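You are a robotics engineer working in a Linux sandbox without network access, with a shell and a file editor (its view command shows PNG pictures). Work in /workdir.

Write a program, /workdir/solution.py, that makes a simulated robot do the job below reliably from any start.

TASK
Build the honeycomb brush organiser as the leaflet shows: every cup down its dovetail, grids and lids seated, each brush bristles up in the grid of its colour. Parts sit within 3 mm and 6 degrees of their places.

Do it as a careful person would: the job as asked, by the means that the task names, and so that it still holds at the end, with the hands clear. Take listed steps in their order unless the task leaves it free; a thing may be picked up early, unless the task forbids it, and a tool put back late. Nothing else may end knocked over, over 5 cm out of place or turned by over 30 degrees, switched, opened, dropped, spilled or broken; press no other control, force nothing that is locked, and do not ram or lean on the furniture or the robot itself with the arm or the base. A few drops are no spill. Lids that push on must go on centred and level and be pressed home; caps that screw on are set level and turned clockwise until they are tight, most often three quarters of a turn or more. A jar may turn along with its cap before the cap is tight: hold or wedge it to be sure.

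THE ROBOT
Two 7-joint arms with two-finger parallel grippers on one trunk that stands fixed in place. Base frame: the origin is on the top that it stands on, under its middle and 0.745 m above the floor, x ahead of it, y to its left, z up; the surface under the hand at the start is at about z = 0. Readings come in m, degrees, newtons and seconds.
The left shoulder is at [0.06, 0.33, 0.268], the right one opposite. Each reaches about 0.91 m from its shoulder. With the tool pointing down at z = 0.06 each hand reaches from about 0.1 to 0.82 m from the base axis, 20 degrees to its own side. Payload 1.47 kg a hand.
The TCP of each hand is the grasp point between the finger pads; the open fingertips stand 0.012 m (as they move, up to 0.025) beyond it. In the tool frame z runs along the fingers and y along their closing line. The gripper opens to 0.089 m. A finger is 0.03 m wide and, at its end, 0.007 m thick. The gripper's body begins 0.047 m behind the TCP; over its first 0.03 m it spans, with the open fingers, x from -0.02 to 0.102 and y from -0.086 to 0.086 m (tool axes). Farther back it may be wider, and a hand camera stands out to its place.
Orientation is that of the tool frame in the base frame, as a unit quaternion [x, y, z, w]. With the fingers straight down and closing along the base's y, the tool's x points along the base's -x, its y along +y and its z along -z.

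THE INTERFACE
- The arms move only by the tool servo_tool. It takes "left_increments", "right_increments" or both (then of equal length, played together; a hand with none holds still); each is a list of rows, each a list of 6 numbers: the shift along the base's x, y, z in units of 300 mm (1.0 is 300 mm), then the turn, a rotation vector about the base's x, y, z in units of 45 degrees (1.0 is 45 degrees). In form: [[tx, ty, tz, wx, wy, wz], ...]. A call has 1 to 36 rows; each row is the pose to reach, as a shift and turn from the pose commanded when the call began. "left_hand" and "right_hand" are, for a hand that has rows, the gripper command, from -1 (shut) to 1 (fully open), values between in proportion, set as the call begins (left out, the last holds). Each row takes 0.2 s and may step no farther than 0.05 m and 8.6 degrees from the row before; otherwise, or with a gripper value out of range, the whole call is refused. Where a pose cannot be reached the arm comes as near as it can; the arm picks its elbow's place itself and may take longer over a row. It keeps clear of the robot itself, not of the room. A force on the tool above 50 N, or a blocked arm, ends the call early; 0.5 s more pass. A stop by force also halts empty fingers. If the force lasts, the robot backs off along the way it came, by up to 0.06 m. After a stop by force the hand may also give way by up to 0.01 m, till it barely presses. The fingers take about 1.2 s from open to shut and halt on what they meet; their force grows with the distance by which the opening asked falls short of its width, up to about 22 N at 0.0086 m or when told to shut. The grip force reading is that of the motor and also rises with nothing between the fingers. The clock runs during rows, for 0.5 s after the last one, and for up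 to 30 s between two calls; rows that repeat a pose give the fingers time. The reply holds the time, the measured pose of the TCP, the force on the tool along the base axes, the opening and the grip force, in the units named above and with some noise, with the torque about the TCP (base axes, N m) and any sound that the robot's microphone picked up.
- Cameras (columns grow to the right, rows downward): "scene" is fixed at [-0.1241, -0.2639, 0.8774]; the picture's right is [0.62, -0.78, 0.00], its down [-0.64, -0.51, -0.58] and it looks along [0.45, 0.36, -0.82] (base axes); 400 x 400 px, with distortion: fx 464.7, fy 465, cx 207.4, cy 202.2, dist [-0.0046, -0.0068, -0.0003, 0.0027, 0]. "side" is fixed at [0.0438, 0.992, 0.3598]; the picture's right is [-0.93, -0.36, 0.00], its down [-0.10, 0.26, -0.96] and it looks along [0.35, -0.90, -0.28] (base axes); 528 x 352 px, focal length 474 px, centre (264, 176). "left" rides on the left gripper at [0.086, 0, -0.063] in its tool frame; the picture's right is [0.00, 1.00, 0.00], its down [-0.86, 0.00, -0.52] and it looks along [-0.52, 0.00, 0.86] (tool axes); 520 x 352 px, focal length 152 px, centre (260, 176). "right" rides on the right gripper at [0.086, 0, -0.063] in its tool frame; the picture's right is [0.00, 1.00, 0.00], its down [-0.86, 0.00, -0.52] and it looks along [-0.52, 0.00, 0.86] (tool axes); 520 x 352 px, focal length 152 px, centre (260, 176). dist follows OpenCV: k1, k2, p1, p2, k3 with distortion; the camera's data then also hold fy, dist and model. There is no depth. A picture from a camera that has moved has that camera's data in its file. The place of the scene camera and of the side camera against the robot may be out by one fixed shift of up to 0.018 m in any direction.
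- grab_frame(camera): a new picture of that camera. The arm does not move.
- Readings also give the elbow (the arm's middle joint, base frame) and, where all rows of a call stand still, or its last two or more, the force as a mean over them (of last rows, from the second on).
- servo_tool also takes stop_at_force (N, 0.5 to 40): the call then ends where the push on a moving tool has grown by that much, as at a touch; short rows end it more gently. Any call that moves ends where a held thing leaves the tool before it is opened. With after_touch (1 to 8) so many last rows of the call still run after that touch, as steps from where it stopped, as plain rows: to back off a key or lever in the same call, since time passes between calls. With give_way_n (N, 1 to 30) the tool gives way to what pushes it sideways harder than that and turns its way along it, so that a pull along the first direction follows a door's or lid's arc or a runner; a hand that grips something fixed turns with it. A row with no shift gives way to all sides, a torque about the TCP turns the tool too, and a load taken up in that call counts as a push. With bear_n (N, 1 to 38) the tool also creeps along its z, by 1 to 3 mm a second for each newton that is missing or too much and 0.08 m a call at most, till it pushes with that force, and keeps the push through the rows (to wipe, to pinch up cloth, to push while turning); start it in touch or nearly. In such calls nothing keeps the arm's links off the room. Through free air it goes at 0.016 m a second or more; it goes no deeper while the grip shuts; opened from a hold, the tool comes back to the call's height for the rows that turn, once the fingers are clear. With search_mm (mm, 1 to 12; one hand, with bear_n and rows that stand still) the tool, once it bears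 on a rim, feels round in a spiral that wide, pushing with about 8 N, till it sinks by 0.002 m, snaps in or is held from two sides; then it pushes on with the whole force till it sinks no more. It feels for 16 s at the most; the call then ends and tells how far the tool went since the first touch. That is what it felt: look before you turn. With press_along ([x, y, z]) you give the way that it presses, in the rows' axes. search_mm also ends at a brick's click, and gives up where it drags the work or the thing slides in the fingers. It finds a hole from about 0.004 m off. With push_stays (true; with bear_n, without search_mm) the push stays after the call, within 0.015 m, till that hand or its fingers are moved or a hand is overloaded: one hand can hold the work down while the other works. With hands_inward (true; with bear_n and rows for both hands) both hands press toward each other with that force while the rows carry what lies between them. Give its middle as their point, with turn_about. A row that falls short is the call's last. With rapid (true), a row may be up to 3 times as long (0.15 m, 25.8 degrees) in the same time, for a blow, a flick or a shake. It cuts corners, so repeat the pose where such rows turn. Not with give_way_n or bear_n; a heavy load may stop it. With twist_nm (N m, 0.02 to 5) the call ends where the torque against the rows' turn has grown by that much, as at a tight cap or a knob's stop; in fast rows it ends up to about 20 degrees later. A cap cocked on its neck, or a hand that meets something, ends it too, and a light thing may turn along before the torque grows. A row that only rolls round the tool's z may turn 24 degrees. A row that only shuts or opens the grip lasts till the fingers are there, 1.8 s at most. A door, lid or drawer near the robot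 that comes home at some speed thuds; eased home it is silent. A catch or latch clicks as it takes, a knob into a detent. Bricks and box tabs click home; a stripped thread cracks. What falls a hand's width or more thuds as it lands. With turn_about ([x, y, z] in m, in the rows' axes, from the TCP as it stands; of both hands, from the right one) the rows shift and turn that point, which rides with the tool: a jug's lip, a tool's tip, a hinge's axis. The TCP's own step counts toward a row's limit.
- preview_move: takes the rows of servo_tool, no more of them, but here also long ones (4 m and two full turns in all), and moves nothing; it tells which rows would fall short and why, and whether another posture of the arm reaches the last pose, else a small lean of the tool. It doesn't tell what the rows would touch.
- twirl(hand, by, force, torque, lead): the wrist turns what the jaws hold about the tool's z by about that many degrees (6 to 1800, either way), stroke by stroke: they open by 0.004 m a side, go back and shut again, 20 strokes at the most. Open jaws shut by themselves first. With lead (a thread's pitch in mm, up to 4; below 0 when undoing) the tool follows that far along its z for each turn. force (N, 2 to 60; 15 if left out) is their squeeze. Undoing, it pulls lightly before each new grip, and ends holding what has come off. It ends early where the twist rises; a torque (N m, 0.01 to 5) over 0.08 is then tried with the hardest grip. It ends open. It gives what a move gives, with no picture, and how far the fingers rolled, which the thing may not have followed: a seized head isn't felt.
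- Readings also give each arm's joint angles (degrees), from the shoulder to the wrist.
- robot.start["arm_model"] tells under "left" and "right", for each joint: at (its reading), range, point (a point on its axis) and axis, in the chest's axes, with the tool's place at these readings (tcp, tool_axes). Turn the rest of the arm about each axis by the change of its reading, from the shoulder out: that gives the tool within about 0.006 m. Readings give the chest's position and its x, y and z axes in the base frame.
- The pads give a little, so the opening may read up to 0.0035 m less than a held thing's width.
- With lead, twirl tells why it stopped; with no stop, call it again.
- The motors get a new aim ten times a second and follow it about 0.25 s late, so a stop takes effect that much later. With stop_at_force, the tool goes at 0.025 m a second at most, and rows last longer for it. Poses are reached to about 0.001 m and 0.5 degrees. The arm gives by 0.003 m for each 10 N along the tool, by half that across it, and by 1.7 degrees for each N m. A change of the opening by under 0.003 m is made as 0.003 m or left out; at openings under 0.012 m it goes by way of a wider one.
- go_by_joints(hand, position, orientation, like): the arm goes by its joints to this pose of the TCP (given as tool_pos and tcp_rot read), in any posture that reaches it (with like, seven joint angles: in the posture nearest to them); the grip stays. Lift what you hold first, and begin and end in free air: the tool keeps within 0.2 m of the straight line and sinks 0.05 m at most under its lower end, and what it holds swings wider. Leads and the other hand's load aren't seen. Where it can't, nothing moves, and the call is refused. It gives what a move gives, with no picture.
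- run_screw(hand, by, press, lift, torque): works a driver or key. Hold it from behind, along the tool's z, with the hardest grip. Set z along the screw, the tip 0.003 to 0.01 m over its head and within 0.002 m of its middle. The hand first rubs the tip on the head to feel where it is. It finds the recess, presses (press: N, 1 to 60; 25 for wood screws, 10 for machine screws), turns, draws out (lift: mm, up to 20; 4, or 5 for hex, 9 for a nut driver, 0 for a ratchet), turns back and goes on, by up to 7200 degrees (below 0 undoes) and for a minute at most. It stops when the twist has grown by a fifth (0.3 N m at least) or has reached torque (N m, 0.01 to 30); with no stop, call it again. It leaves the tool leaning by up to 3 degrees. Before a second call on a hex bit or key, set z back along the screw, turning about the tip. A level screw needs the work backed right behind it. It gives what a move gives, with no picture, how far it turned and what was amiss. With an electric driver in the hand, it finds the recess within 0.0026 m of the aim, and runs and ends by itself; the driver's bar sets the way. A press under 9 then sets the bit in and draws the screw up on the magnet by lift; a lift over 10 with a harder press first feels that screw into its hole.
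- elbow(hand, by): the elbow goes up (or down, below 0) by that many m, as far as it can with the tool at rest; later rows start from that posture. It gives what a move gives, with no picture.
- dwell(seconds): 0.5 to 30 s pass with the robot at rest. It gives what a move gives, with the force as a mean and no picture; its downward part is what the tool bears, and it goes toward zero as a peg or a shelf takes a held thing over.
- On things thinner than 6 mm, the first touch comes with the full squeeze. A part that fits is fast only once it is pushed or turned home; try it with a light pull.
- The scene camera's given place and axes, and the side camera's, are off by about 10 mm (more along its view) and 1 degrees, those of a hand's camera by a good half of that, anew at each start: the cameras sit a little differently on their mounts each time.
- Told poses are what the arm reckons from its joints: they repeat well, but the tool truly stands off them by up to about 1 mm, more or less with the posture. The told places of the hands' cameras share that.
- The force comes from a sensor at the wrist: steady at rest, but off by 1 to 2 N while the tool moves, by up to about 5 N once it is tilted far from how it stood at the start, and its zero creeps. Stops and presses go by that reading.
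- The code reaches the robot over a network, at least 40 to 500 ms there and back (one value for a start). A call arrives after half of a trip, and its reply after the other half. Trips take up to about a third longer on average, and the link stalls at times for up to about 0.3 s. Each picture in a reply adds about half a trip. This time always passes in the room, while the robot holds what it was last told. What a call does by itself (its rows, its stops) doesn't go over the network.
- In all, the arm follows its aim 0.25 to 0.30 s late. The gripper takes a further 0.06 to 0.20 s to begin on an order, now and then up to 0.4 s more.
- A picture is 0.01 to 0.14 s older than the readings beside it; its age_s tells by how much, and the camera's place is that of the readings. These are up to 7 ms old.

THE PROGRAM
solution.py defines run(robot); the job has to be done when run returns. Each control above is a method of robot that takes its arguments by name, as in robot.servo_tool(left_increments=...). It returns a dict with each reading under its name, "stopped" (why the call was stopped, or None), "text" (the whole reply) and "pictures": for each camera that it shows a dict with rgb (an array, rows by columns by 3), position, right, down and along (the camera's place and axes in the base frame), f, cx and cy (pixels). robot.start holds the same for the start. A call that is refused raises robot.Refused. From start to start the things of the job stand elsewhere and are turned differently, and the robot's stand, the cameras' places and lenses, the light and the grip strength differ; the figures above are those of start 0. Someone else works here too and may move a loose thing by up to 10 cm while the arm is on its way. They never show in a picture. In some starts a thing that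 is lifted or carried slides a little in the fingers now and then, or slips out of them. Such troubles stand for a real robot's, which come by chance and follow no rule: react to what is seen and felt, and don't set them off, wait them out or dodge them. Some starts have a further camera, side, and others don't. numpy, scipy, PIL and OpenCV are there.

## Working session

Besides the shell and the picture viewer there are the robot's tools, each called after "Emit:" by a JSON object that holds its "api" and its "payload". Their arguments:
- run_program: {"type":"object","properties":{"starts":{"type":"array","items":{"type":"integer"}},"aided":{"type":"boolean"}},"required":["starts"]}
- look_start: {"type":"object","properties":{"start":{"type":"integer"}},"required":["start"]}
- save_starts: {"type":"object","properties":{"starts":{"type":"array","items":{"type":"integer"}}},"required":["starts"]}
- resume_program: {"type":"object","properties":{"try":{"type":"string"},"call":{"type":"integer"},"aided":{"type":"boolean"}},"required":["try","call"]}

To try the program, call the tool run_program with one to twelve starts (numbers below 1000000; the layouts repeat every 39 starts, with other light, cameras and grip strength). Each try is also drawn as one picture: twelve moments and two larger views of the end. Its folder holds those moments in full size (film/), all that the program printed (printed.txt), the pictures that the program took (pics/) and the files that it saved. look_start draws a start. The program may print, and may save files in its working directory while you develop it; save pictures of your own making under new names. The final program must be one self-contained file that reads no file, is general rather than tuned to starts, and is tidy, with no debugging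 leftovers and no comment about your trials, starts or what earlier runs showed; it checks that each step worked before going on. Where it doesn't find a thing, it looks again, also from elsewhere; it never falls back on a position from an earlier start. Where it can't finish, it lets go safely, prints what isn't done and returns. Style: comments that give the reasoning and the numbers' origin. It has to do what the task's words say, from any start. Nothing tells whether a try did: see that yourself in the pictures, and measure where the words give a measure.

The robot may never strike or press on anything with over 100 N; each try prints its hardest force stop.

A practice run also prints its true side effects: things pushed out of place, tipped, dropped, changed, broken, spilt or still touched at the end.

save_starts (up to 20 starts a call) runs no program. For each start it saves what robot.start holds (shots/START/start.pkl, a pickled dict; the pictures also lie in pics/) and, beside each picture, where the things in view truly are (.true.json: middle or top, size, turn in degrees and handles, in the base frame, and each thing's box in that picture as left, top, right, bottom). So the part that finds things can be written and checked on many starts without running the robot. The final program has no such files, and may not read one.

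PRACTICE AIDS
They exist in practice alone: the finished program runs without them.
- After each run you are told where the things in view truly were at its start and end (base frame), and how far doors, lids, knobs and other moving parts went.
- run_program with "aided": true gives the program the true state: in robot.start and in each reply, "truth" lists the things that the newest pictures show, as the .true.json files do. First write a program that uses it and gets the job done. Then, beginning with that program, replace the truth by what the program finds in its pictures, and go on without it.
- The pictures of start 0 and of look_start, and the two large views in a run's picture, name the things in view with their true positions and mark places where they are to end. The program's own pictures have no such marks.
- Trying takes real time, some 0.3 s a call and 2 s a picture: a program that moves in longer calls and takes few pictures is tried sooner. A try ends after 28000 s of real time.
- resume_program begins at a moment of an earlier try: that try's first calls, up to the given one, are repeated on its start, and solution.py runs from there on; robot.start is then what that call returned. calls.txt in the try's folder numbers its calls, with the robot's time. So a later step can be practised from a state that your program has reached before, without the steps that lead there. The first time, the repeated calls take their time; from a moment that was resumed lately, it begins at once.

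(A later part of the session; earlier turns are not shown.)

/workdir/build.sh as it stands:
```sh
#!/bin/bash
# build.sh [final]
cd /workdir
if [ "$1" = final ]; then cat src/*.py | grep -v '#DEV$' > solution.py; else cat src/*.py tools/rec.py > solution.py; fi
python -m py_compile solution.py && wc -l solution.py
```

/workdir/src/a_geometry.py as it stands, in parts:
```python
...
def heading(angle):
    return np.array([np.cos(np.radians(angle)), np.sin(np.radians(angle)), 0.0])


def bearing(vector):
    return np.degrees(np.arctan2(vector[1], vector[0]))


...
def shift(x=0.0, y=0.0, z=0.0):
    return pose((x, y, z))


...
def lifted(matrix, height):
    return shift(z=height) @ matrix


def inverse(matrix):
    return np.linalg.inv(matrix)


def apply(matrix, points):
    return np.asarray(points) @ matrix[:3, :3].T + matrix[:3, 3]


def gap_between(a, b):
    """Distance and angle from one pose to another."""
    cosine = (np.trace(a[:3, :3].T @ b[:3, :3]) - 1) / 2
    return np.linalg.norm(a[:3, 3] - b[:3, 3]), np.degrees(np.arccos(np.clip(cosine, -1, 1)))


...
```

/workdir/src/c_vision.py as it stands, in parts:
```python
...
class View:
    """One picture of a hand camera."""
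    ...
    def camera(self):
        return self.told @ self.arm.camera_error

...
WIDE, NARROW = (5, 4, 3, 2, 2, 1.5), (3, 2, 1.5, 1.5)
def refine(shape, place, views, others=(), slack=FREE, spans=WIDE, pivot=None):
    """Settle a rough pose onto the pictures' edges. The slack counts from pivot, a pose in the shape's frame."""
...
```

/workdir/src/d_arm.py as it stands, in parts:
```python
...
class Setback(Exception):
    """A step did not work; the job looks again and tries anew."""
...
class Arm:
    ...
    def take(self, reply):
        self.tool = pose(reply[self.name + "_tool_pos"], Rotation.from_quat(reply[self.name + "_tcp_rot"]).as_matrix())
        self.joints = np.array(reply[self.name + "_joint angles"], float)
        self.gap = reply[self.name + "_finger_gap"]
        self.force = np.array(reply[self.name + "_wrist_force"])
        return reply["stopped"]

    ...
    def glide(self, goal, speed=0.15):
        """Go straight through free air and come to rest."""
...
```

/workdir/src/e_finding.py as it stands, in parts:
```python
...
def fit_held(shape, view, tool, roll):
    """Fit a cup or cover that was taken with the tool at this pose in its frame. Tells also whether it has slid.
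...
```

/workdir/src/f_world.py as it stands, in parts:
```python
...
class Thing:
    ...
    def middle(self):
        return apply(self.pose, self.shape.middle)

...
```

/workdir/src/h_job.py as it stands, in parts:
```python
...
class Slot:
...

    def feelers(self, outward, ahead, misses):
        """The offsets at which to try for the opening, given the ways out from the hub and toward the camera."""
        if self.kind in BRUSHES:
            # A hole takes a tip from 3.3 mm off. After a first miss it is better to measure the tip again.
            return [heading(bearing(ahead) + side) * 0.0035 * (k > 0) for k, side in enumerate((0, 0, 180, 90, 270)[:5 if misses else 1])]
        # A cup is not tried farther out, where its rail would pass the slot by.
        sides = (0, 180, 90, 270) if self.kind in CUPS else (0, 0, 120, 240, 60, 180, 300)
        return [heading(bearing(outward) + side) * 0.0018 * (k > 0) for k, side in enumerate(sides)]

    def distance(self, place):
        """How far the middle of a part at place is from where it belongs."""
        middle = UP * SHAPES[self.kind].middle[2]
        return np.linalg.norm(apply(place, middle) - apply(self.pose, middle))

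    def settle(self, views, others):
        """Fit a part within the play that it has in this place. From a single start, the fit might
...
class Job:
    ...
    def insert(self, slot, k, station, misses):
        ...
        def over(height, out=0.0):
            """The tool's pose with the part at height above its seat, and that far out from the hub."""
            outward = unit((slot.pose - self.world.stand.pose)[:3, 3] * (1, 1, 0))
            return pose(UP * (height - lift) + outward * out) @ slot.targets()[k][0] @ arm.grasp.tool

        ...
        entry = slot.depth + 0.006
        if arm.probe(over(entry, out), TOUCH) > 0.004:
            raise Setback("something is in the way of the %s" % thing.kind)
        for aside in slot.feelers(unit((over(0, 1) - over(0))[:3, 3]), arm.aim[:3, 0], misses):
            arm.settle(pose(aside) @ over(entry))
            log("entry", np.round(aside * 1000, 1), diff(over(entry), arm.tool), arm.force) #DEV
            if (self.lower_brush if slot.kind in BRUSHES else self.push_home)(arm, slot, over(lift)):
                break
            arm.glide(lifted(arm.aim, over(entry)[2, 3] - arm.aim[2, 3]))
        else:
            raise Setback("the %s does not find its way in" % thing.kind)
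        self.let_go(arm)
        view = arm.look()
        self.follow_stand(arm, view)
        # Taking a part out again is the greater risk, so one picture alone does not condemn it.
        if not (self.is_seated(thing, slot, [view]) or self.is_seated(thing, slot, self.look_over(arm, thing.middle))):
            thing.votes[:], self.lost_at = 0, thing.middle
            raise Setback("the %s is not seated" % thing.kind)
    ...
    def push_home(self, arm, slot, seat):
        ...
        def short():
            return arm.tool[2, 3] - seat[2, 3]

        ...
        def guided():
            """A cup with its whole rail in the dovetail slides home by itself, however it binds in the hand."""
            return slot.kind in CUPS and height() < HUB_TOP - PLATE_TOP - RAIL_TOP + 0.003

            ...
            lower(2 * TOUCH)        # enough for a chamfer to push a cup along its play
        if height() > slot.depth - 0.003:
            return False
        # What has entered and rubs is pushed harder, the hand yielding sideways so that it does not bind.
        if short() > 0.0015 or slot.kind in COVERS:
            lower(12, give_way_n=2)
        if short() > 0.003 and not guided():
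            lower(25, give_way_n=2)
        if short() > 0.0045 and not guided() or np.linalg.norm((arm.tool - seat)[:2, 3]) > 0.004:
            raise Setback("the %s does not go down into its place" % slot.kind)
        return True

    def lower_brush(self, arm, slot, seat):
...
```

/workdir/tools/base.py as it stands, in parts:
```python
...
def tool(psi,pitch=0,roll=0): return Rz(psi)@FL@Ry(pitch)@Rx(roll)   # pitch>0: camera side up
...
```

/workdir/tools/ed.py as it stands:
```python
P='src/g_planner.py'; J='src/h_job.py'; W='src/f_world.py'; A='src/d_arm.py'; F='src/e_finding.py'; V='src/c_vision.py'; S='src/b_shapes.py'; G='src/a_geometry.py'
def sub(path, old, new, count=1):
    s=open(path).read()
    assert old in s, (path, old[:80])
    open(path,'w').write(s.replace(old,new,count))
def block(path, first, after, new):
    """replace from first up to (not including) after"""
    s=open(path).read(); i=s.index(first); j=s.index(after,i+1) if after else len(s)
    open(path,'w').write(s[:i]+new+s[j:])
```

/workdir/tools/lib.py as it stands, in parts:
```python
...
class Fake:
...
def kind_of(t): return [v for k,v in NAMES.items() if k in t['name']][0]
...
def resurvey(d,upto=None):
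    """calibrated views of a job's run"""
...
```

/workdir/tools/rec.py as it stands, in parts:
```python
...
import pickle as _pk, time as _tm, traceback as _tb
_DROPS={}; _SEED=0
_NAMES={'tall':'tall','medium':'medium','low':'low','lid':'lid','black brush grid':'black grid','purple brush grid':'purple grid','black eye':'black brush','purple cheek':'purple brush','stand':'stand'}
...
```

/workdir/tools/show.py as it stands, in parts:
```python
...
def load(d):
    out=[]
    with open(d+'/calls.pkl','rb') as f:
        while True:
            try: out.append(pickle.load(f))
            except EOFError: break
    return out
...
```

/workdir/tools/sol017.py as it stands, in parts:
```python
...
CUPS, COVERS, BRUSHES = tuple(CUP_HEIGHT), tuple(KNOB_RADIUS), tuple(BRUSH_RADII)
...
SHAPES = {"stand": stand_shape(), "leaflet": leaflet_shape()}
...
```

View /workdir/v/a.png

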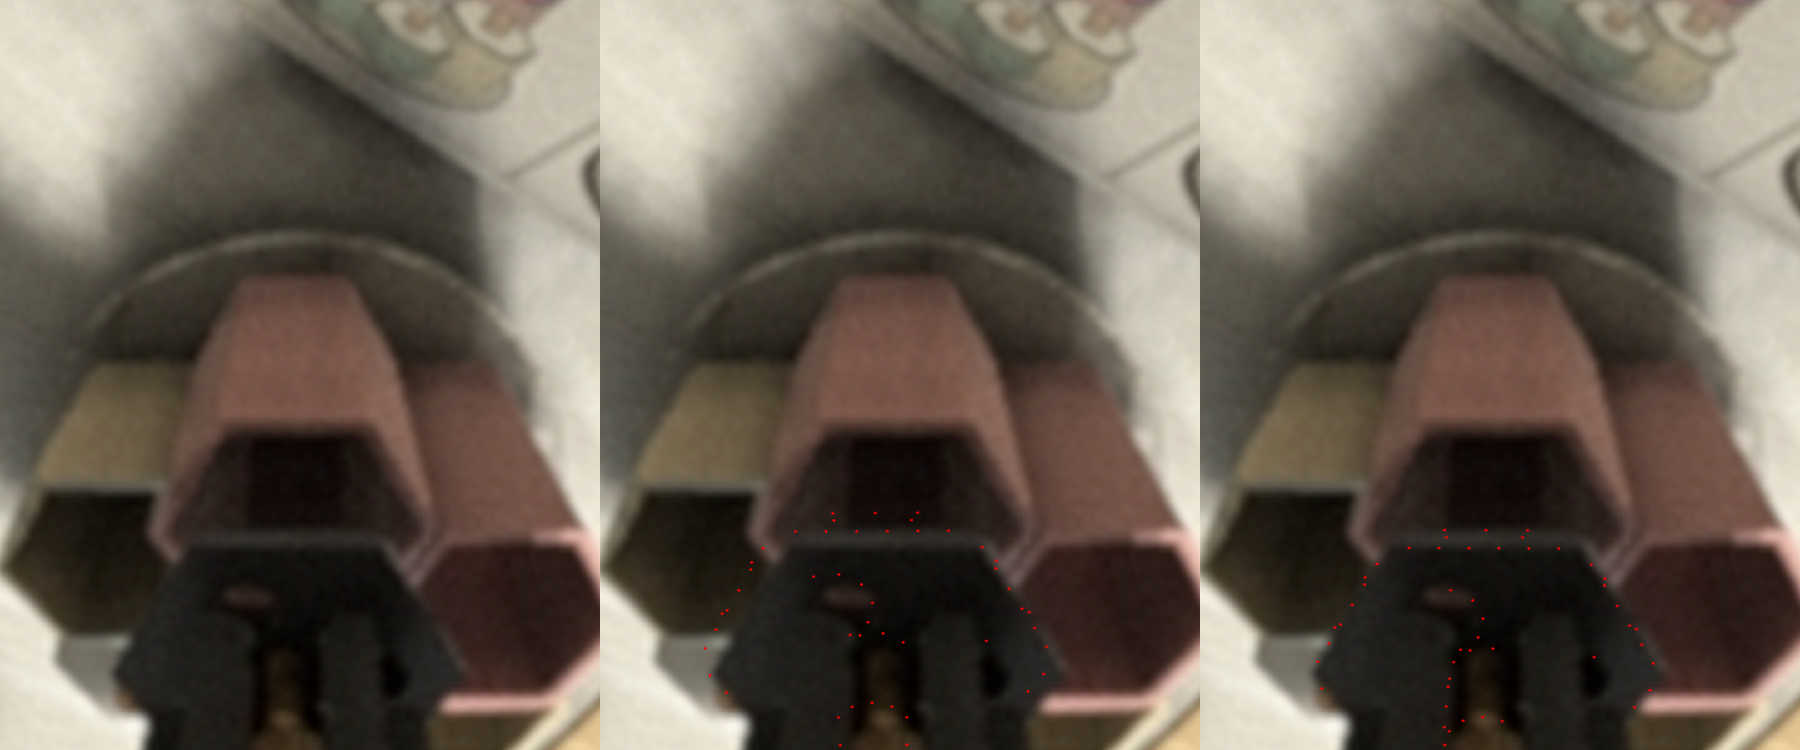

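```bash
cd /workdir && for d in runs/02[123]_start*; do grep -B2 -A1 -E "^[0-9]+ slid" $d/printed.txt | grep -E "free|wide|held" | tr '\n' ' ' | sed -E "s/ +/ /g; s/(TRUE\([^)]*\))/\1\n/g" | sed -E "s|^ ?|${d:5} |; s/held ([a-z ]+) d\([^)]*\)/\1/" | cut -c1-170; done | grep -v "^02[0-9]_start[0-9]* *$"; echo; for d in runs/02[123]_start*; do awk -v d=$d '/PICK/{k=$3" "$4; n=0} / entry /{n++} /seated\?/{if(n>1) print d,k,n; n=0}' $d/printed.txt; done
```

```text
021_start11 456 free 0.53 > 0.72 37 d(-0.9 1.1 -0.5|-0.3 2.2 0.5) 456 lid TRUE(-0.5 0.1 0.1 t1/2.7)
021_start22 1062 free 0.48 > 0.65 32 d(-4.0 0.9 2.9|-0.1 2.5 0.4) 1062 lid TRUE(28.2 54.0 89.6 t0/2.6)
021_start25 291 free 0.37 > 0.51 52 d(1.1 0.9 -0.0|0.0 -8.0 0.3) 291 tall TRUE(-0.7 -0.0 0.0 t7/7.8)
021_start25 786 free 0.27 > 0.49 89 d(-0.7 1.4 -4.6|0.2 0.2 0.2) 786 low TRUE(1.3 -0.4 -0.8 t0/0.1)
021_start25 934 free 0.30 > 0.47 85 d(-0.2 1.3 -1.3|-0.5 -8.8 0.3) 934 low TRUE(0.1 -0.1 -0.1 t7/5.5)
021_start36 426 free 0.62 > 0.74 37 d(-0.3 1.1 -1.4|0.1 3.8 -0.3) 426 lid TRUE(-2.4 -1.1 1.6 t2/3.9)
021_start4 834 free 0.25 > 0.57 63 d(-2.3 0.2 -2.9|0.3 -2.5 -0.0) 834 low TRUE(1.3 0.7 -0.6 t2/2.4)
021_start4 1012 free 0.30 > 0.63 36 d(-0.4 0.6 6.7|-0.1 -3.2 7.0) 1012 lid TRUE(1.6 51.4 71.1 t0/3.2)
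021_start4 1107 free 0.54 > 0.76 35 d(-2.4 0.6 1.0|-0.1 1.1 0.3) 1107 lid TRUE(13.3 96.3 60.3 t0/0.5)
021_start5 399 free 0.59 > 0.75 41 d(-2.4 0.6 -0.1|0.0 2.0 0.1) 399 purple grid TRUE(0.0 -0.0 -0.3 t1/2.0)
021_start5 434 free 0.61 > 0.72 40 d(-0.2 0.6 -2.7|-0.2 1.2 0.3) 434 black grid TRUE(-0.9 0.0 0.0 t0/1.9)
021_start5 466 free 0.56 > 0.78 34 d(-2.3 0.6 -0.5|-0.1 1.2 0.4) 466 lid TRUE(0.3 -0.0 -0.4 t1/1.2)
021_start5 503 free 0.54 > 0.71 32 d(-3.3 0.4 -0.6|-0.0 3.8 -0.6) 503 lid TRUE(71.9 -89.4 56.7 t0/4.1)
021_start5 538 free 0.47 > 0.73 30 d(-3.7 0.6 0.8|-0.0 1.2 0.6) 538 lid TRUE(26.1 53.1 90.6 t0/1.3)
021_start9 768 free 0.49 > 0.66 84 d(0.6 0.5 -0.7|-0.1 -4.1 0.1) 768 low TRUE(-58.0 -408.1 78.5 t0/3.7)
021_start9 943 free 0.58 > 0.76 33 d(-0.7 0.6 -1.3|0.1 3.3 -0.1) 943 lid TRUE(-6.1 51.3 66.4 t0/2.6)
022_start16 205 free 0.62 > 0.79 85 d(0.7 0.7 0.5|0.0 -2.4 0.0) 205 medium TRUE(-0.2 -0.5 0.6 t2/2.2)
022_start21 562 free 0.60 > 0.80 33 d(-0.2 0.5 -1.8|-0.3 5.2 -0.0) 562 lid TRUE(-2.0 45.3 101.2 t0/5.5)
022_start21 613 free 0.56 > 0.75 35 d(-0.4 0.3 -1.6|-0.0 -13.7 -0.5) 613 lid TRUE(12.7 45.6 98.9 t0/13.2)
022_start21 618 free 0.68 > 0.84 33 d(-2.9 0.4 2.2|-0.2 1.6 -0.1) 618 lid TRUE(-11.6 47.3 95.2 t0/1.5)
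022_start22 237 free 0.54 > 0.69 84 d(-0.0 0.8 1.9|-0.0 -4.1 0.2) 237 medium TRUE(0.6 -0.4 0.7 t4/3.9)
022_start22 522 free 0.52 > 0.69 33 d(-2.4 0.7 1.4|-0.2 2.1 -0.1) 522 lid TRUE(-0.3 0.3 -0.9 t0/0.6)
022_start22 592 free 0.61 > 0.74 35 d(-1.7 0.7 0.4|-0.1 4.2 0.9) 592 lid TRUE(67.9 0.1 57.3 t0/4.1)
022_start25 196 free 0.46 > 0.58 51 d(-0.2 1.3 -0.4|-1.0 -2.3 0.7) 196 tall TRUE(1.2 -0.0 -0.7 t0/2.2)
022_start25 700 free 0.57 > 0.67 37 d(-2.1 1.4 1.3|-0.1 5.4 -0.9) 700 lid TRUE(-39.7 199.8 85.8 t17/5.6)
022_start25 736 free 0.59 > 0.70 34 d(1.3 1.2 1.2|-0.3 -2.3 0.8) 736 lid TRUE(-1.5 -0.2 0.1 t1/3.9)
022_start25 827 free 0.53 > 0.75 35 d(-3.2 1.2 1.7|-0.2 3.5 1.2) 827 lid TRUE(26.4 53.0 90.4 t0/3.4)
022_start32 469 free 0.54 > 0.67 41 d(0.7 0.3 -2.4|-0.0 2.3 1.8) 469 black grid TRUE(0.0 1.0 0.4 t0/1.8)
022_start32 500 free 0.64 > 0.77 41 d(-3.4 0.8 2.2|0.0 1.4 1.5) 500 purple grid TRUE(1.2 0.0 -1.0 t1/1.5)
022_start32 530 free 0.43 > 0.75 38 d(-3.4 1.0 5.9|-0.1 2.2 -1.9) 530 lid TRUE(1.6 -0.4 -1.7 t1/2.2)
022_start32 564 free 0.61 > 0.72 36 d(-3.2 1.1 2.4|-0.3 3.0 0.1) 564 lid TRUE(55.7 -93.2 70.9 t0/3.3)
022_start32 598 free 0.50 > 0.77 37 d(-3.4 1.1 2.1|-0.2 2.5 0.7) 598 lid TRUE(1.4 -0.0 -0.9 t2/2.8)
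022_start32 630 free 0.45 > 0.55 36 d(1.8 0.3 4.9|0.0 -1.5 -0.7) 630 lid TRUE(21.7 54.0 87.3 t0/1.3)
022_start4 726 free 0.64 > 0.76 67 d(-1.6 1.0 0.5|0.2 1.8 -0.2) 726 medium TRUE(-0.1 -0.1 0.4 t92/91.8)
022_start4 900 free 0.45 > 0.55 63 d(-2.4 0.5 -2.9|0.1 -1.9 -0.0) 900 low TRUE(0.7 0.1 -0.6 t1/1.8)
022_start4 946 free 0.64 > 0.75 91 d(0.7 0.9 0.5|-0.1 -4.3 0.2) 946 low TRUE(2.0 -49.5 116.5 t0/4.5)
022_start4 1162 free 0.60 > 0.78 35 d(-2.7 0.8 0.3|-0.2 2.8 -0.8) 1162 lid TRUE(13.6 96.0 61.2 t0/1.2)
022_start9 188 free 0.29 > 0.56 64 d(-6.6 0.7 12.1|0.1 0.1 0.1) 188 tall TRUE(-10.1 -0.0 10.0 t0/0.4)
022_start9 192 free 0.56 > 0.70 72 d(-9.6 0.0 10.4|-0.1 -0.5 0.0) 192 tall TRUE(-0.4 -0.2 -0.3 t0/0.3)
022_start9 299 free 0.62 > 0.73 80 d(1.4 0.6 -2.2|0.1 -0.2 0.1) 299 medium TRUE(0.2 0.1 0.6 t0/0.1)
023_start25 414 free 0.44 > 0.60 90 d(-0.6 1.1 -1.6|-0.1 2.8 -0.1) 414 low TRUE(65.7 -355.6 124.9 t0/2.7)
023_start25 479 free 0.45 > 0.59 38 d(-3.3 1.1 2.1|-0.2 3.2 0.8) 479 lid TRUE(-40.0 197.0 120.8 t17/3.0)
023_start25 514 free 0.46 > 0.63 35 d(0.1 1.2 4.7|-0.4 -2.6 -1.1) 514 lid TRUE(-1.2 -0.8 -0.8 t2/2.0)
023_start25 607 free 0.46 > 0.68 43 d(-3.0 1.4 2.0|-0.1 1.8 0.5) 607 purple grid TRUE(1.5 0.1 -2.0 t0/1.1)
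023_start25 638 free 0.38 > 0.66 35 d(-2.7 1.0 0.5|-0.2 2.4 -0.6) 638 lid TRUE(51.8 43.8 84.8 t0/2.3)
023_start32 516 free 0.50 > 0.65 37 d(-2.8 1.3 1.2|-0.1 2.9 0.7) 516 lid TRUE(2.1 0.4 -0.3 t1/2.8)
023_start32 584 free 0.50 > 0.74 37 d(-4.7 1.5 2.8|-0.1 3.1 0.1) 584 lid TRUE(4.3 52.0 75.4 t0/3.2)
023_start32 615 free 0.53 > 0.63 42 d(-4.0 1.3 0.2|-0.3 -2.3 -0.3) 615 black grid TRUE(4.0 -0.5 -2.1 t4/2.3)
023_start32 768 free 0.49 > 0.69 42 d(-5.1 1.3 3.0|0.1 7.6 4.0) 768 purple grid TRUE(3.0 -0.9 -1.7 t3/7.6)
023_start32 820 free 0.51 > 0.67 34 d(2.0 0.0 -2.4|-0.3 8.6 -1.5) 820 lid TRUE(-3.8 1.0 3.9 t1/8.4)
023_start32 824 free 0.51 > 0.62 35 d(-5.1 1.2 4.7|-0.0 -2.6 0.9) 824 lid TRUE(2.1 0.0 -1.8 t8/2.6)
023_start32 868 free 0.46 > 0.69 35 d(-3.7 1.2 1.8|-0.1 3.0 2.3) 868 lid TRUE(26.7 53.7 89.7 t0/3.2)
023_start34 483 free 0.64 > 0.78 36 d(-2.6 0.0 1.3|-0.1 0.1 0.2) 483 lid TRUE(-20.7 -50.4 61.7 t0/0.0)
023_start4 734 free 0.64 > 0.76 47 d(-0.4 1.2 4.1|-0.1 -2.4 -2.1) 734 black grid TRUE(0.7 -0.4 -1.3 t3/2.6)
023_start4 779 free 0.53 > 0.76 38 d(-2.9 1.3 1.3|-0.2 1.6 0.1) 779 lid TRUE(12.4 96.7 60.9 t0/0.6)

runs/021_start11 black grid 4
runs/021_start22 purple grid 27
runs/021_start22 lid (0.312 3
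runs/021_start25 tall (0.346 3
runs/021_start25 medium (0.204 2
runs/021_start5 lid (0.235 2
runs/022_start21 lid (0.305 8
runs/022_start32 lid (0.308 2
runs/023_start32 lid (0.243 7
runs/023_start32 black grid 18
runs/023_start32 purple grid 4
runs/023_start32 lid (0.222 3
runs/023_start32 lid (0.308 4
runs/023_start34 black grid 3
runs/023_start4 lid (0.249 2
```

```bash
cd /workdir && cat > /tmp/mk22.py <<'EOF'
import sys,re; sys.path.insert(0,'/workdir/tools')
from lib import *
D=[]
for d in sorted(glob.glob('runs/02[123]_start*')):
    try: C,A,V,stand=resurvey(d)
    except Exception as e: print(d,e); continue
    first=None; k=0
    for v in V:
        r=C[v.n][2]; sn=r.get('snap')
        if not sn or sn['held'] not in COVERS+CUPS: first=None; continue
        if first is None: first=sn['taken']; k=0
        k+=1
        if k>2: continue
        kind=sn['held']; exp=v.tool@inverse(first); c=[t for t in r.get('truth',()) if kind_of(t)==kind]
        if not c: continue
        m=apply(exp,(.0031*(kind in CUPS),0,SHAPES[kind].middle[2])); t=min(c,key=lambda t:np.linalg.norm(t['centre']-m))
        if np.linalg.norm(t['centre']-m)>.02: continue
        things=[(kk,p) for kk,p,b in sn['things']]
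        base=None
        if kind in COVERS:
            cups=[(kk,p) for kk,p in things if kk in CUPS and np.linalg.norm((p[:3,3]-m)[:2])<.015]
            bt=[tt for tt in r['truth'] if kind_of(tt) in CUPS and np.linalg.norm((tt['centre']-m)[:2])<.018]
            if cups and bt: base=(cups[0],bt[0])
        i=v.n
        while 'left_tool_pos' not in C[i][2]: i-=1
        D.append(dict(d=d,t=v.t,kind=kind,taken=first,true=t,base=base,things=things,pic=C[v.n][2]['pictures'][v.arm.name],reply={a:b for a,b in C[i][2].items() if a not in('pictures','truth')},err=v.arm.camera_error,name=v.arm.name,start={a:b for a,b in C[0][2].items() if a!='pictures'},k=k))
    print(d,len(D),flush=True)
pickle.dump(D,open('/tmp/held.pkl','wb'))
EOF
./py /tmp/mk22.py | tail -3; sed -n 1,150p src/c_vision.py | grep -n "def \|class " ; sed -n '/def match/,/return/p' src/c_vision.py
```

```text
runs/023_start32 327
runs/023_start34 345
runs/023_start4 363
16:def with_even_blur(rgb):
30:class View:
33:    def __init__(self, picture, arm):
45:    def camera(self):
49:    def tones(self):
53:    def cached(self, key, make):
58:    def pixels(self, points):
62:    def shows(self, points, others=()):
79:    def tones_at(self, points):
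83:    def visible_edges(self, shape, place, others=()):
87:    def match(self, marks, to_camera, span):
116:    def edge_field(self, blur):
118:        def make():
126:    def open_part(self):
128:        def make():
137:    def painted(self, colour):
139:        def classify():
    def match(self, marks, to_camera, span):
        """Look across each mark, span pixels either way, for the picture's edge.

        Gives the edge's offset, how clear it is (0 to 1), the mark's weight, and how the
        offset changes with the twelve numbers of to_camera.
        """
        points = apply(to_camera, marks[:, :3])
        spots = self.pixels(points)
        along = self.pixels(points + marks[:, 3:6] @ to_camera[:3, :3].T * 1e-3) - spots
        scale = np.linalg.norm(along, axis=1) + 1e-9
        along /= scale[:, None]
        across = along[:, ::-1] * (1, -1)
        steps = np.arange(-span - 1, span + 1.01, 0.5)
        line = spots[:, None] + across[:, None] * steps[:, None]
        profile = sum(cv2.remap(self.tones, (line + k * along[:, None]).astype(np.float32), None, cv2.INTER_CUBIC,
                                borderMode=cv2.BORDER_REPLICATE) for k in (-1, 0, 1)) / 3
        slope = np.linalg.norm(profile[:, 2:] - profile[:, :-2], axis=2)
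        before, here, after = slope[:, :-2], slope[:, 1:-1], slope[:, 2:]
        offsets = steps[2:-2] + 0.25 * (after - before) / np.maximum(2 * here - before - after, 1e-6)
        # Grain alone gives slopes of about 2 a pixel; an edge counts half at 6.
        clarity = ((here >= before) & (here > after)) * here ** 2 / (here ** 2 + 6.0 ** 2)
        best = np.arange(len(marks)), (clarity * np.exp(-2 * (steps[2:-2] / span) ** 2)).argmax(axis=1)
        depth = np.maximum(points[:, 2:], 1e-3)
        rate = np.hstack([across, -(across * points[:, :2]).sum(axis=1, keepdims=True) / depth]) * self.focal / depth
        rate = rate[:, :, None] * np.hstack([marks[:, :3], np.ones((len(marks), 1))])[:, None]
        # Marks are about 4 mm apart: those that crowd closer than 3 pixels share their weight.
        weight = marks[:, 6] * np.minimum(1, scale * 4 / 3)
        return np.where(clarity[best] > 0, offsets[best], 0), clarity[best], weight, rate.reshape(-1, 12)
```

```bash
cd /workdir && sed -n 8,60p src/c_vision.py; cat > /tmp/t22.py <<'EOF'
import sys; sys.path.insert(0,'/workdir/tools')
from lib import *
log=lambda *a:None
import lib; lib.log=log
D=pickle.load(open('/tmp/held.pkl','rb'))
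def view_of(e):
    a=Arm(Fake(e['start']),e['name']); a.take(e['reply']); a.camera_error=e['err']; return View(e['pic'],a)
def err(v,kind,P,t): return v.tool[:3,:3].T@(t['centre']-apply(P,(.0031*(kind in CUPS),0,SHAPES[kind].middle[2])))*1000
def base_err(e,v):
    (k,p),t=e['base']; oth=[(SHAPES[kk],pp) for kk,pp in e['things'] if pp is not p]+[(SHAPES[e['kind']],v.tool@inverse(e['taken']))]
    class S(Slot): pose=p
    f=S(k,None,None,360).settle([v],oth); return err(v,k,f.pose,t)
if __name__=='__main__':
  rows=[]
  for e in D:
    if e['kind'] not in COVERS or not e['base'] or e['k']!=2: continue
    v=view_of(e); sh=SHAPES[e['kind']]; exp=v.tool@inverse(e['taken']); pads=e['taken']@shift(z=.015); b=base_err(e,v)
    cur,slid=fit_held(sh,v,e['taken'],5)
    f0=refine(sh,exp,[v],(),(1.7,.7,.7,.7,1.5,5),WIDE,pads)
    ms=[refine(sh,exp@pads@shift(x)@inverse(pads),[v],(),(1.2,.7,.5,.7,1,5),NARROW,pads) for x in (-.003,-.0015,0,.0015,.003)]
    f1=max(ms,key=lambda f:f.support-15*gap_between(f.pose,exp)[0])
    E=[err(v,e['kind'],P,e['true']) for P in (exp,f0.pose,cur.pose,f1.pose)]
    rows.append([x[0]-b[0] for x in E]+[x[1]-b[1] for x in E]+[b[0]])
    print(e['d'][5:],e['kind'][:5],'t%d'%e['true']['tilt'],'b %.1f |'%b[0],' '.join('%5.1f'%x for x in rows[-1][:4]),'| %.2f %.2f%s %.2f'%(f0.support,cur.support,'S' if slid else ' ',f1.support),'z %.1f'%E[0][2])
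  R=np.array(rows); print(R.mean(0),'\n',R.std(0),'\n',np.sqrt((R**2).mean(0)),(np.abs(R)>1.5).sum(0),len(R))
EOF
./py /tmp/t22.py > /tmp/o22.txt; awk 'NF>12 && ($0 ~ /S/ || $8*$8>2.2|| $7*$7>2.2 || $9*$9>2.2)' /tmp/o22.txt | head -50; tail -3 /tmp/o22.txt
```

```text
ANY = (-180, 180)
PALETTE = {"pink": ((-35, 18), (0.13, 2), ANY), "tan": ((-75, -45), (0.1, 0.42), ANY),
           "green": ((-168, -95), (0.08, 2), ANY), "purple": ((15, 80), (0.18, 2), ANY),
           "copper": ((-66, -35), (0.3, 2), ANY), "warm": ((-75, -25), (0.12, 2), ANY),
           "white": (ANY, (0, 0.1), (-0.85, 2)), "dark grey": (ANY, (0, 0.2), (-4, -0.35)),
           "black": (ANY, (0, 0.35), (-4, -0.8))}


def with_even_blur(rgb):
    """A picture smoothed against grain, or sharpened, to a blur of 0.75 pixels; lenses range from 0.3 to 1.1.

    Its own blur shows in how much a further one flattens its strongest edges.
    """
    rgb = np.float32(rgb)
    fine, coarse = (np.hypot(*np.gradient(cv2.GaussianBlur(rgb.mean(axis=2), (0, 0), blur))) for blur in (0.5, 1.5))
    crest = (coarse >= np.percentile(coarse, 98)) & (coarse >= 0.97 * ndimage.maximum_filter(coarse, 3))
    ratio = max(1.3, np.median(ndimage.maximum_filter(fine, 3)[crest] / (coarse[crest] + 1e-6)))
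    excess = max(0, (1.5 ** 2 - (0.5 * ratio) ** 2) / (ratio ** 2 - 1)) - 0.75 ** 2
    soft = cv2.GaussianBlur(rgb, (0, 0), np.sqrt(abs(excess)) + 1e-3)
    return soft if excess < 0 else np.maximum(2 * rgb - soft, 0)


class View:
    """One picture of a hand camera."""

    def __init__(self, picture, arm):
        axes = np.array([picture["right"], picture["down"], picture["along"]]).T
        self.told = pose(picture["position"], Rotation.from_matrix(axes).as_matrix())
        self.tool = self.told @ inverse(MOUNT)
        self.arm, self.hand = arm, hand_shape(arm.gap)
        self.rgb = np.ascontiguousarray(picture["rgb"], np.uint8)
        self.focal = float(picture["f"])
        self.centre = np.array([picture["cx"], picture["cy"]]) - 0.5   # pixel middles lie on whole numbers
        self.size = np.array(self.rgb.shape[1::-1])
        self.fields = {}

    @property
    def camera(self):
        return self.told @ self.arm.camera_error

    @property
    def tones(self):
        """The picture for finding edges; the root makes those in shade count like those in light."""
        return self.cached("tones", lambda: 16 * np.sqrt(with_even_blur(self.rgb) + 8))

    def cached(self, key, make):
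        if key not in self.fields:
            self.fields[key] = make()
        return self.fields[key]

    def pixels(self, points):
        """Where points, given in the camera's frame, lie in the picture."""
        return points[..., :2] / np.maximum(points[..., 2:], 1e-3) * self.focal + self.centre
021_start11 lid t1 b -0.3 |  -0.7  -0.7  -0.3   0.3 | 0.54 0.73S 0.73 z -0.4
021_start22 purpl t1 b -3.5 |   2.7   3.0   3.0   3.0 | 0.67 0.67  0.67 z -0.6
021_start22 purpl t1 b -2.2 |   2.0   2.3   2.3   2.3 | 0.66 0.66  0.66 z -0.3
021_start22 lid t1 b -0.7 |  -1.8  -0.7  -0.7  -3.2 | 0.64 0.64  0.64 z 1.3
021_start4 lid t1 b 2.5 |  -3.6  -3.4  -3.4  -3.4 | 0.74 0.74  0.74 z 0.5
021_start5 purpl t1 b 0.2 |  -1.9  -1.4  -0.5   0.4 | 0.55 0.81S 0.69 z -1.2
022_start16 lid t1 b 0.5 |  -1.9  -0.9  -0.9  -0.7 | 0.80 0.80  0.79 z -0.3
022_start22 lid t0 b -0.3 |  -1.6  -0.6  -0.6  -3.2 | 0.62 0.62  0.63 z 0.9
022_start22 lid t2 b -0.3 |  -1.6  -0.9  -0.9  -0.4 | 0.66 0.66  0.68 z -0.0
022_start25 lid t0 b -3.4 |   2.4   2.8   2.8   0.4 | 0.60 0.60  0.57 z 0.6
022_start32 purpl t1 b 1.0 |  -1.9  -0.4   1.9  -0.3 | 0.56 0.70S 0.54 z 1.3
022_start32 lid t1 b 0.9 |  -1.5  -2.0   0.8  -3.5 | 0.43 0.68S 0.49 z 4.2
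022_start33 lid t1 b -0.0 |  -1.5  -1.1  -1.1  -0.8 | 0.75 0.75  0.75 z 0.1
022_start9 lid t1 b -0.9 |  -0.0   1.7   1.7   1.9 | 0.83 0.83  0.83 z -1.8
023_start25 lid t2 b 0.5 |  -2.1  -3.3  -1.8  -3.2 | 0.47 0.63S 0.46 z 3.9
023_start25 lid t2 b 0.9 |  -1.8  -1.0  -1.0  -0.9 | 0.68 0.68  0.68 z -0.1
023_start25 purpl t0 b 0.9 |  -2.1  -2.4   0.5  -0.5 | 0.46 0.66S 0.63 z 0.0
023_start32 black t2 b 1.4 |  -1.9   0.4   2.1   1.1 | 0.53 0.63S 0.65 z -1.3
023_start32 purpl t5 b 1.9 |  -2.6  -2.0   2.2  -0.1 | 0.39 0.63S 0.44 z 1.1
023_start32 lid t8 b -1.6 |   1.9   1.6   1.6   1.1 | 0.54 0.54  0.57 z 1.2
023_start34 lid t0 b 0.2 |  -1.6  -0.4  -0.4  -0.3 | 0.76 0.76  0.76 z -0.2
023_start4 lid t1 b -0.4 |  -1.9  -0.3  -0.3  -0.0 | 0.73 0.73  0.72 z 1.1
023_start4 lid t1 b 2.1 |  -3.0  -2.8  -2.8  -3.1 | 0.65 0.65  0.65 z -0.2
[-0.467 -0.127  0.135 -0.113  0.938  0.206  0.076  0.171 -0.091] 
 [1.251 1.192 1.124 1.269 0.602 0.685 0.605 0.621 0.967] 
 [1.336 1.199 1.132 1.274 1.115 0.715 0.61  0.644 0.972] [20 11 11 11 10  3  1  2  7] 64
```

```bash
cd /workdir && ./py - <<'EOF'
from ed import *
block(J,"    def feelers(self, outward, ahead, misses):","    def distance(self, place):",'''    def feelers(self, outward, ahead, misses):
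        """The offsets at which to try for the opening, given the ways out from the hub and toward the camera."""
        if self.kind in CUPS:       # not farther out, where the rail would pass its slot by
            way, steps = outward, [(0, 0), (-1.8, 0), (0, 1.8), (0, -1.8)]
        elif self.kind in COVERS:   # a plug finds its way from 1.2 mm off; a picture errs most along the line of sight
            way, steps = ahead, [(0, 0), (-1.7, 0), (1.7, 0), (-3.4, 0), (3.4, 0), *itertools.product((-0.9, 0.9, -2.6, 2.6), (-1.5, 1.5))]
        else:                       # a hole takes a tip from 3.3 mm off; after a first miss, the tip is measured again
            way, steps = ahead, [(0, 0), (3.5, 0), (-3.5, 0), (0, 3.5), (0, -3.5)][:5 if misses else 1]
        return [(heading(bearing(way)) * along + heading(bearing(way) + 90) * across) / 1000 for along, across in steps]

''')
sub(J,'''        if short() > 0.0045 and not guided() or np.linalg.norm((arm.tool - seat)[:2, 3]) > 0.004:
            raise Setback("the %s does not go down into its place" % slot.kind)
        return True
''','''        if short() > 0.0045 and slot.kind in COVERS:     # it has only dipped in on one side
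            return False
        if short() > 0.0045 and not guided() or np.linalg.norm((arm.tool - seat)[:2, 3]) > 0.005:
            raise Setback("the %s does not go down into its place" % slot.kind)
        return True
''')
sub(J,'''            arm.glide(lifted(arm.aim, over(entry)[2, 3] - arm.aim[2, 3]))
''','''            arm.glide(lifted(arm.aim, over(entry)[2, 3] - arm.aim[2, 3]))
''')
EOF
sed -i 's/^_DROPS={}; _SEED=0/_DROPS={"c":1,"l":2,"b":2}; _SEED=0/' tools/rec.py && ./build.sh
```

```text
2535 solution.py
```

```bash
cd /workdir && ls && ls runs | tail -12 && cat build.sh && cat tools/rec.py && wc -l src/*.py solution.py
```

```text
__pycache__
build.sh
pics
py
runs
shots
solution.py
src
src_bak_020
src_bak_021
src_bak_022
src_bak_023
start0
tools
v
022_start16
022_start21
022_start22
022_start25
022_start32
022_start33
022_start4
022_start9
023_start25
023_start32
023_start34
023_start4
#!/bin/bash
# build.sh [final]
cd /workdir
if [ "$1" = final ]; then cat src/*.py | grep -v '#DEV$' > solution.py; else cat src/*.py tools/rec.py > solution.py; fi
python -m py_compile solution.py && wc -l solution.py


# ---- development only: record every call ----
import pickle as _pk, time as _tm, traceback as _tb
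_DROPS={"c":1,"l":2,"b":2}; _SEED=0
_NAMES={'tall':'tall','medium':'medium','low':'low','lid':'lid','black brush grid':'black grid','purple brush grid':'purple grid','black eye':'black brush','purple cheek':'purple brush','stand':'stand'}
def _kind(t): return ([v for k,v in _NAMES.items() if k in t['name']]+[None])[0]
def _centre(kind,place): return apply(place,(.0031 if kind in CUPS else 0,0,SHAPES[kind].middle[2]))
class _Rec:
    def __init__(s,robot):
        s._r=robot; s.start=robot.start; s.Refused=robot.Refused; s.f=open('calls.pkl','wb'); s.n=0; s.t=0; s.truth=None; s.last={}; s.views=[]
        _pk.dump(('start',{},dict(robot.start,pictures={c:dict(p) for c,p in robot.start['pictures'].items()})),s.f)
    def truly(s,thing):
        c=[t for t in s.truth or () if _kind(t)==thing.kind]
        if not c: return ''
        m=_centre(thing.kind,thing.pose); t=min(c,key=lambda t:np.linalg.norm(m-t['centre']))
        e=JOB.busy.tool[:3,:3].T@(np.array(t['centre'])-m)*1000
        return 'TRUE(%.1f %.1f %.1f t%d/%.1f)'%(*e,t['tilt'],tilt_of(thing.pose))
    def __getattr__(s,name):
        def call(**k):
            if name=='go_by_joints' and _DROPS and JOB.busy.held and JOB.busy.grasp is not s.last.get('g'): s.mishap(k)
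            try: r=getattr(s._r,name)(**k)
            except s.Refused as e:
                _pk.dump((name,k,{'refused':str(e)}),s.f); s.f.flush(); print('   REFUSED',name,str(e)[:300]); raise
            s.n+=1; s.t=r.get('time',s.t); s.truth=r.get('truth',s.truth); extra={}
            if name=='grab_frame':
                a=[a for a in JOB.arms if a.name==k['camera']][0]
                extra['snap']=dict(held=a.held and a.held.kind,grasp=a.held and a.grasp.tool.copy(),taken=a.held and a.grasp.taken.copy(),err=a.camera_error.copy(),
                    things=[(t.kind,t.pose.copy(),bool(t.slot)) for t in JOB.world.things if t is not a.held and t.kind!='rack'])
                if s.truth: s.views=s.views[-3:]+[s.truth]
            _pk.dump((name,k,dict(r,pictures={c:dict(p) for c,p in (r.get('pictures') or {}).items()},**extra)),s.f); s.f.flush()
            if r.get('stopped') and 'as much as was asked' not in r['stopped']: print('   STOP',s.n,name,r['stopped'][:200])
            for l in r.get('text','').split('\n'):
                if 'sound' in l or 'heard' in l or 'thud' in l: print('   SOUND',s.n,l[:200])
            return r
        return call
    def mishap(s,k):
        """practice only: let the part fall on the way, to exercise the recovery"""
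        a=JOB.busy; s.last['g']=a.grasp; c='c' if a.held.kind in CUPS else 'l' if a.held.kind in COVERS else 'b'
        if 'rng' not in s.last:
            s.last['rng']=g=np.random.default_rng(int(abs(s.start['left_tool_pos'][0])*1e4)+_SEED)
            s.last['plan']={q:set(g.choice(6,n,replace=False).tolist()) for q,n in _DROPS.items()}; print('PLAN',s.last['plan'])
        g=s.last['rng']; done=sum(bool(t.slot) for t in JOB.world.of_kind(*{'c':CUPS,'l':COVERS,'b':BRUSHES}[c]))
        if done not in s.last['plan'].get(c,()): return
        s.last['plan'][c].discard(done); f=g.uniform(.3,1); j=a.joints+(np.array(k['like'])-a.joints)*f; T=a.forward(j)[0]; h=a.name
        try: s.go_by_joints(hand=h,position=T[:3,3].tolist(),like=j.tolist(),orientation=Rotation.from_matrix(T[:3,:3]).as_quat().tolist())
        except s.Refused: pass
        print('INDUCED',a.held.kind,'%.2f'%f,show(T))
        s.servo_tool(**{h+'_increments':[[0]*6],h+'_hand':float(2*(a.gap+.012)/FULL_OPENING-1)}); s.servo_tool(**{h+'_increments':[[0]*6],h+'_hand':-1.})
    def verdict(s):
        T={(t['name'],tuple(t['centre'])):t for tr in s.views for t in tr}.values()
        st=[t for t in T if _kind(t)=='stand']
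        if not st or not JOB.world.stand: return
        P=like_turn(upright(np.array(st[-1]['centre'])*(1,1,0),st[-1]['yaw']),JOB.world.stand.pose); out=[]
        def nominal(slot): return P if slot.base is None else nominal(slot.base)@slot.offset
        for slot in JOB.slots():
            N=nominal(slot); m=_centre(slot.kind,N); c=[t for t in T if _kind(t)==slot.kind]
            if not c: out.append(slot.kind+'?'); continue
            t=min(c,key=lambda t:np.linalg.norm(m-t['centre'])); e=(t['centre']-m)*1000
            dy=0 if slot.kind in BRUSHES else wrap(t['yaw']-yaw_of(N)-180*(slot.kind in CUPS),slot.period)
            out.append('%s %.1f,%.0f t%d y%.0f'%(''.join(w[0] for w in slot.kind.split()) if ' ' in slot.kind else slot.kind[:2],np.hypot(*e[:2]),e[2],t['tilt'],dy))
        print('VERDICT',' | '.join(out))
_run=run
def run(robot):
    t=_tm.time(); c=_tm.process_time(); rec=_Rec(robot)
    global DEV; DEV=rec
    try: _run(rec); rec.verdict()
    except SystemError: print('DEV ABORT')
    except Exception: print('CRASH',_tb.format_exc())
    finally: print('calls',rec.n,'sim',rec.t,'real',round(_tm.time()-t),'cpu',round(_tm.process_time()-c))
   106 src/a_geometry.py
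   312 src/b_shapes.py
   275 src/c_vision.py
   169 src/d_arm.py
   327 src/e_finding.py
   169 src/f_world.py
   408 src/g_planner.py
   699 src/h_job.py
  2535 solution.py
  5000 total
```

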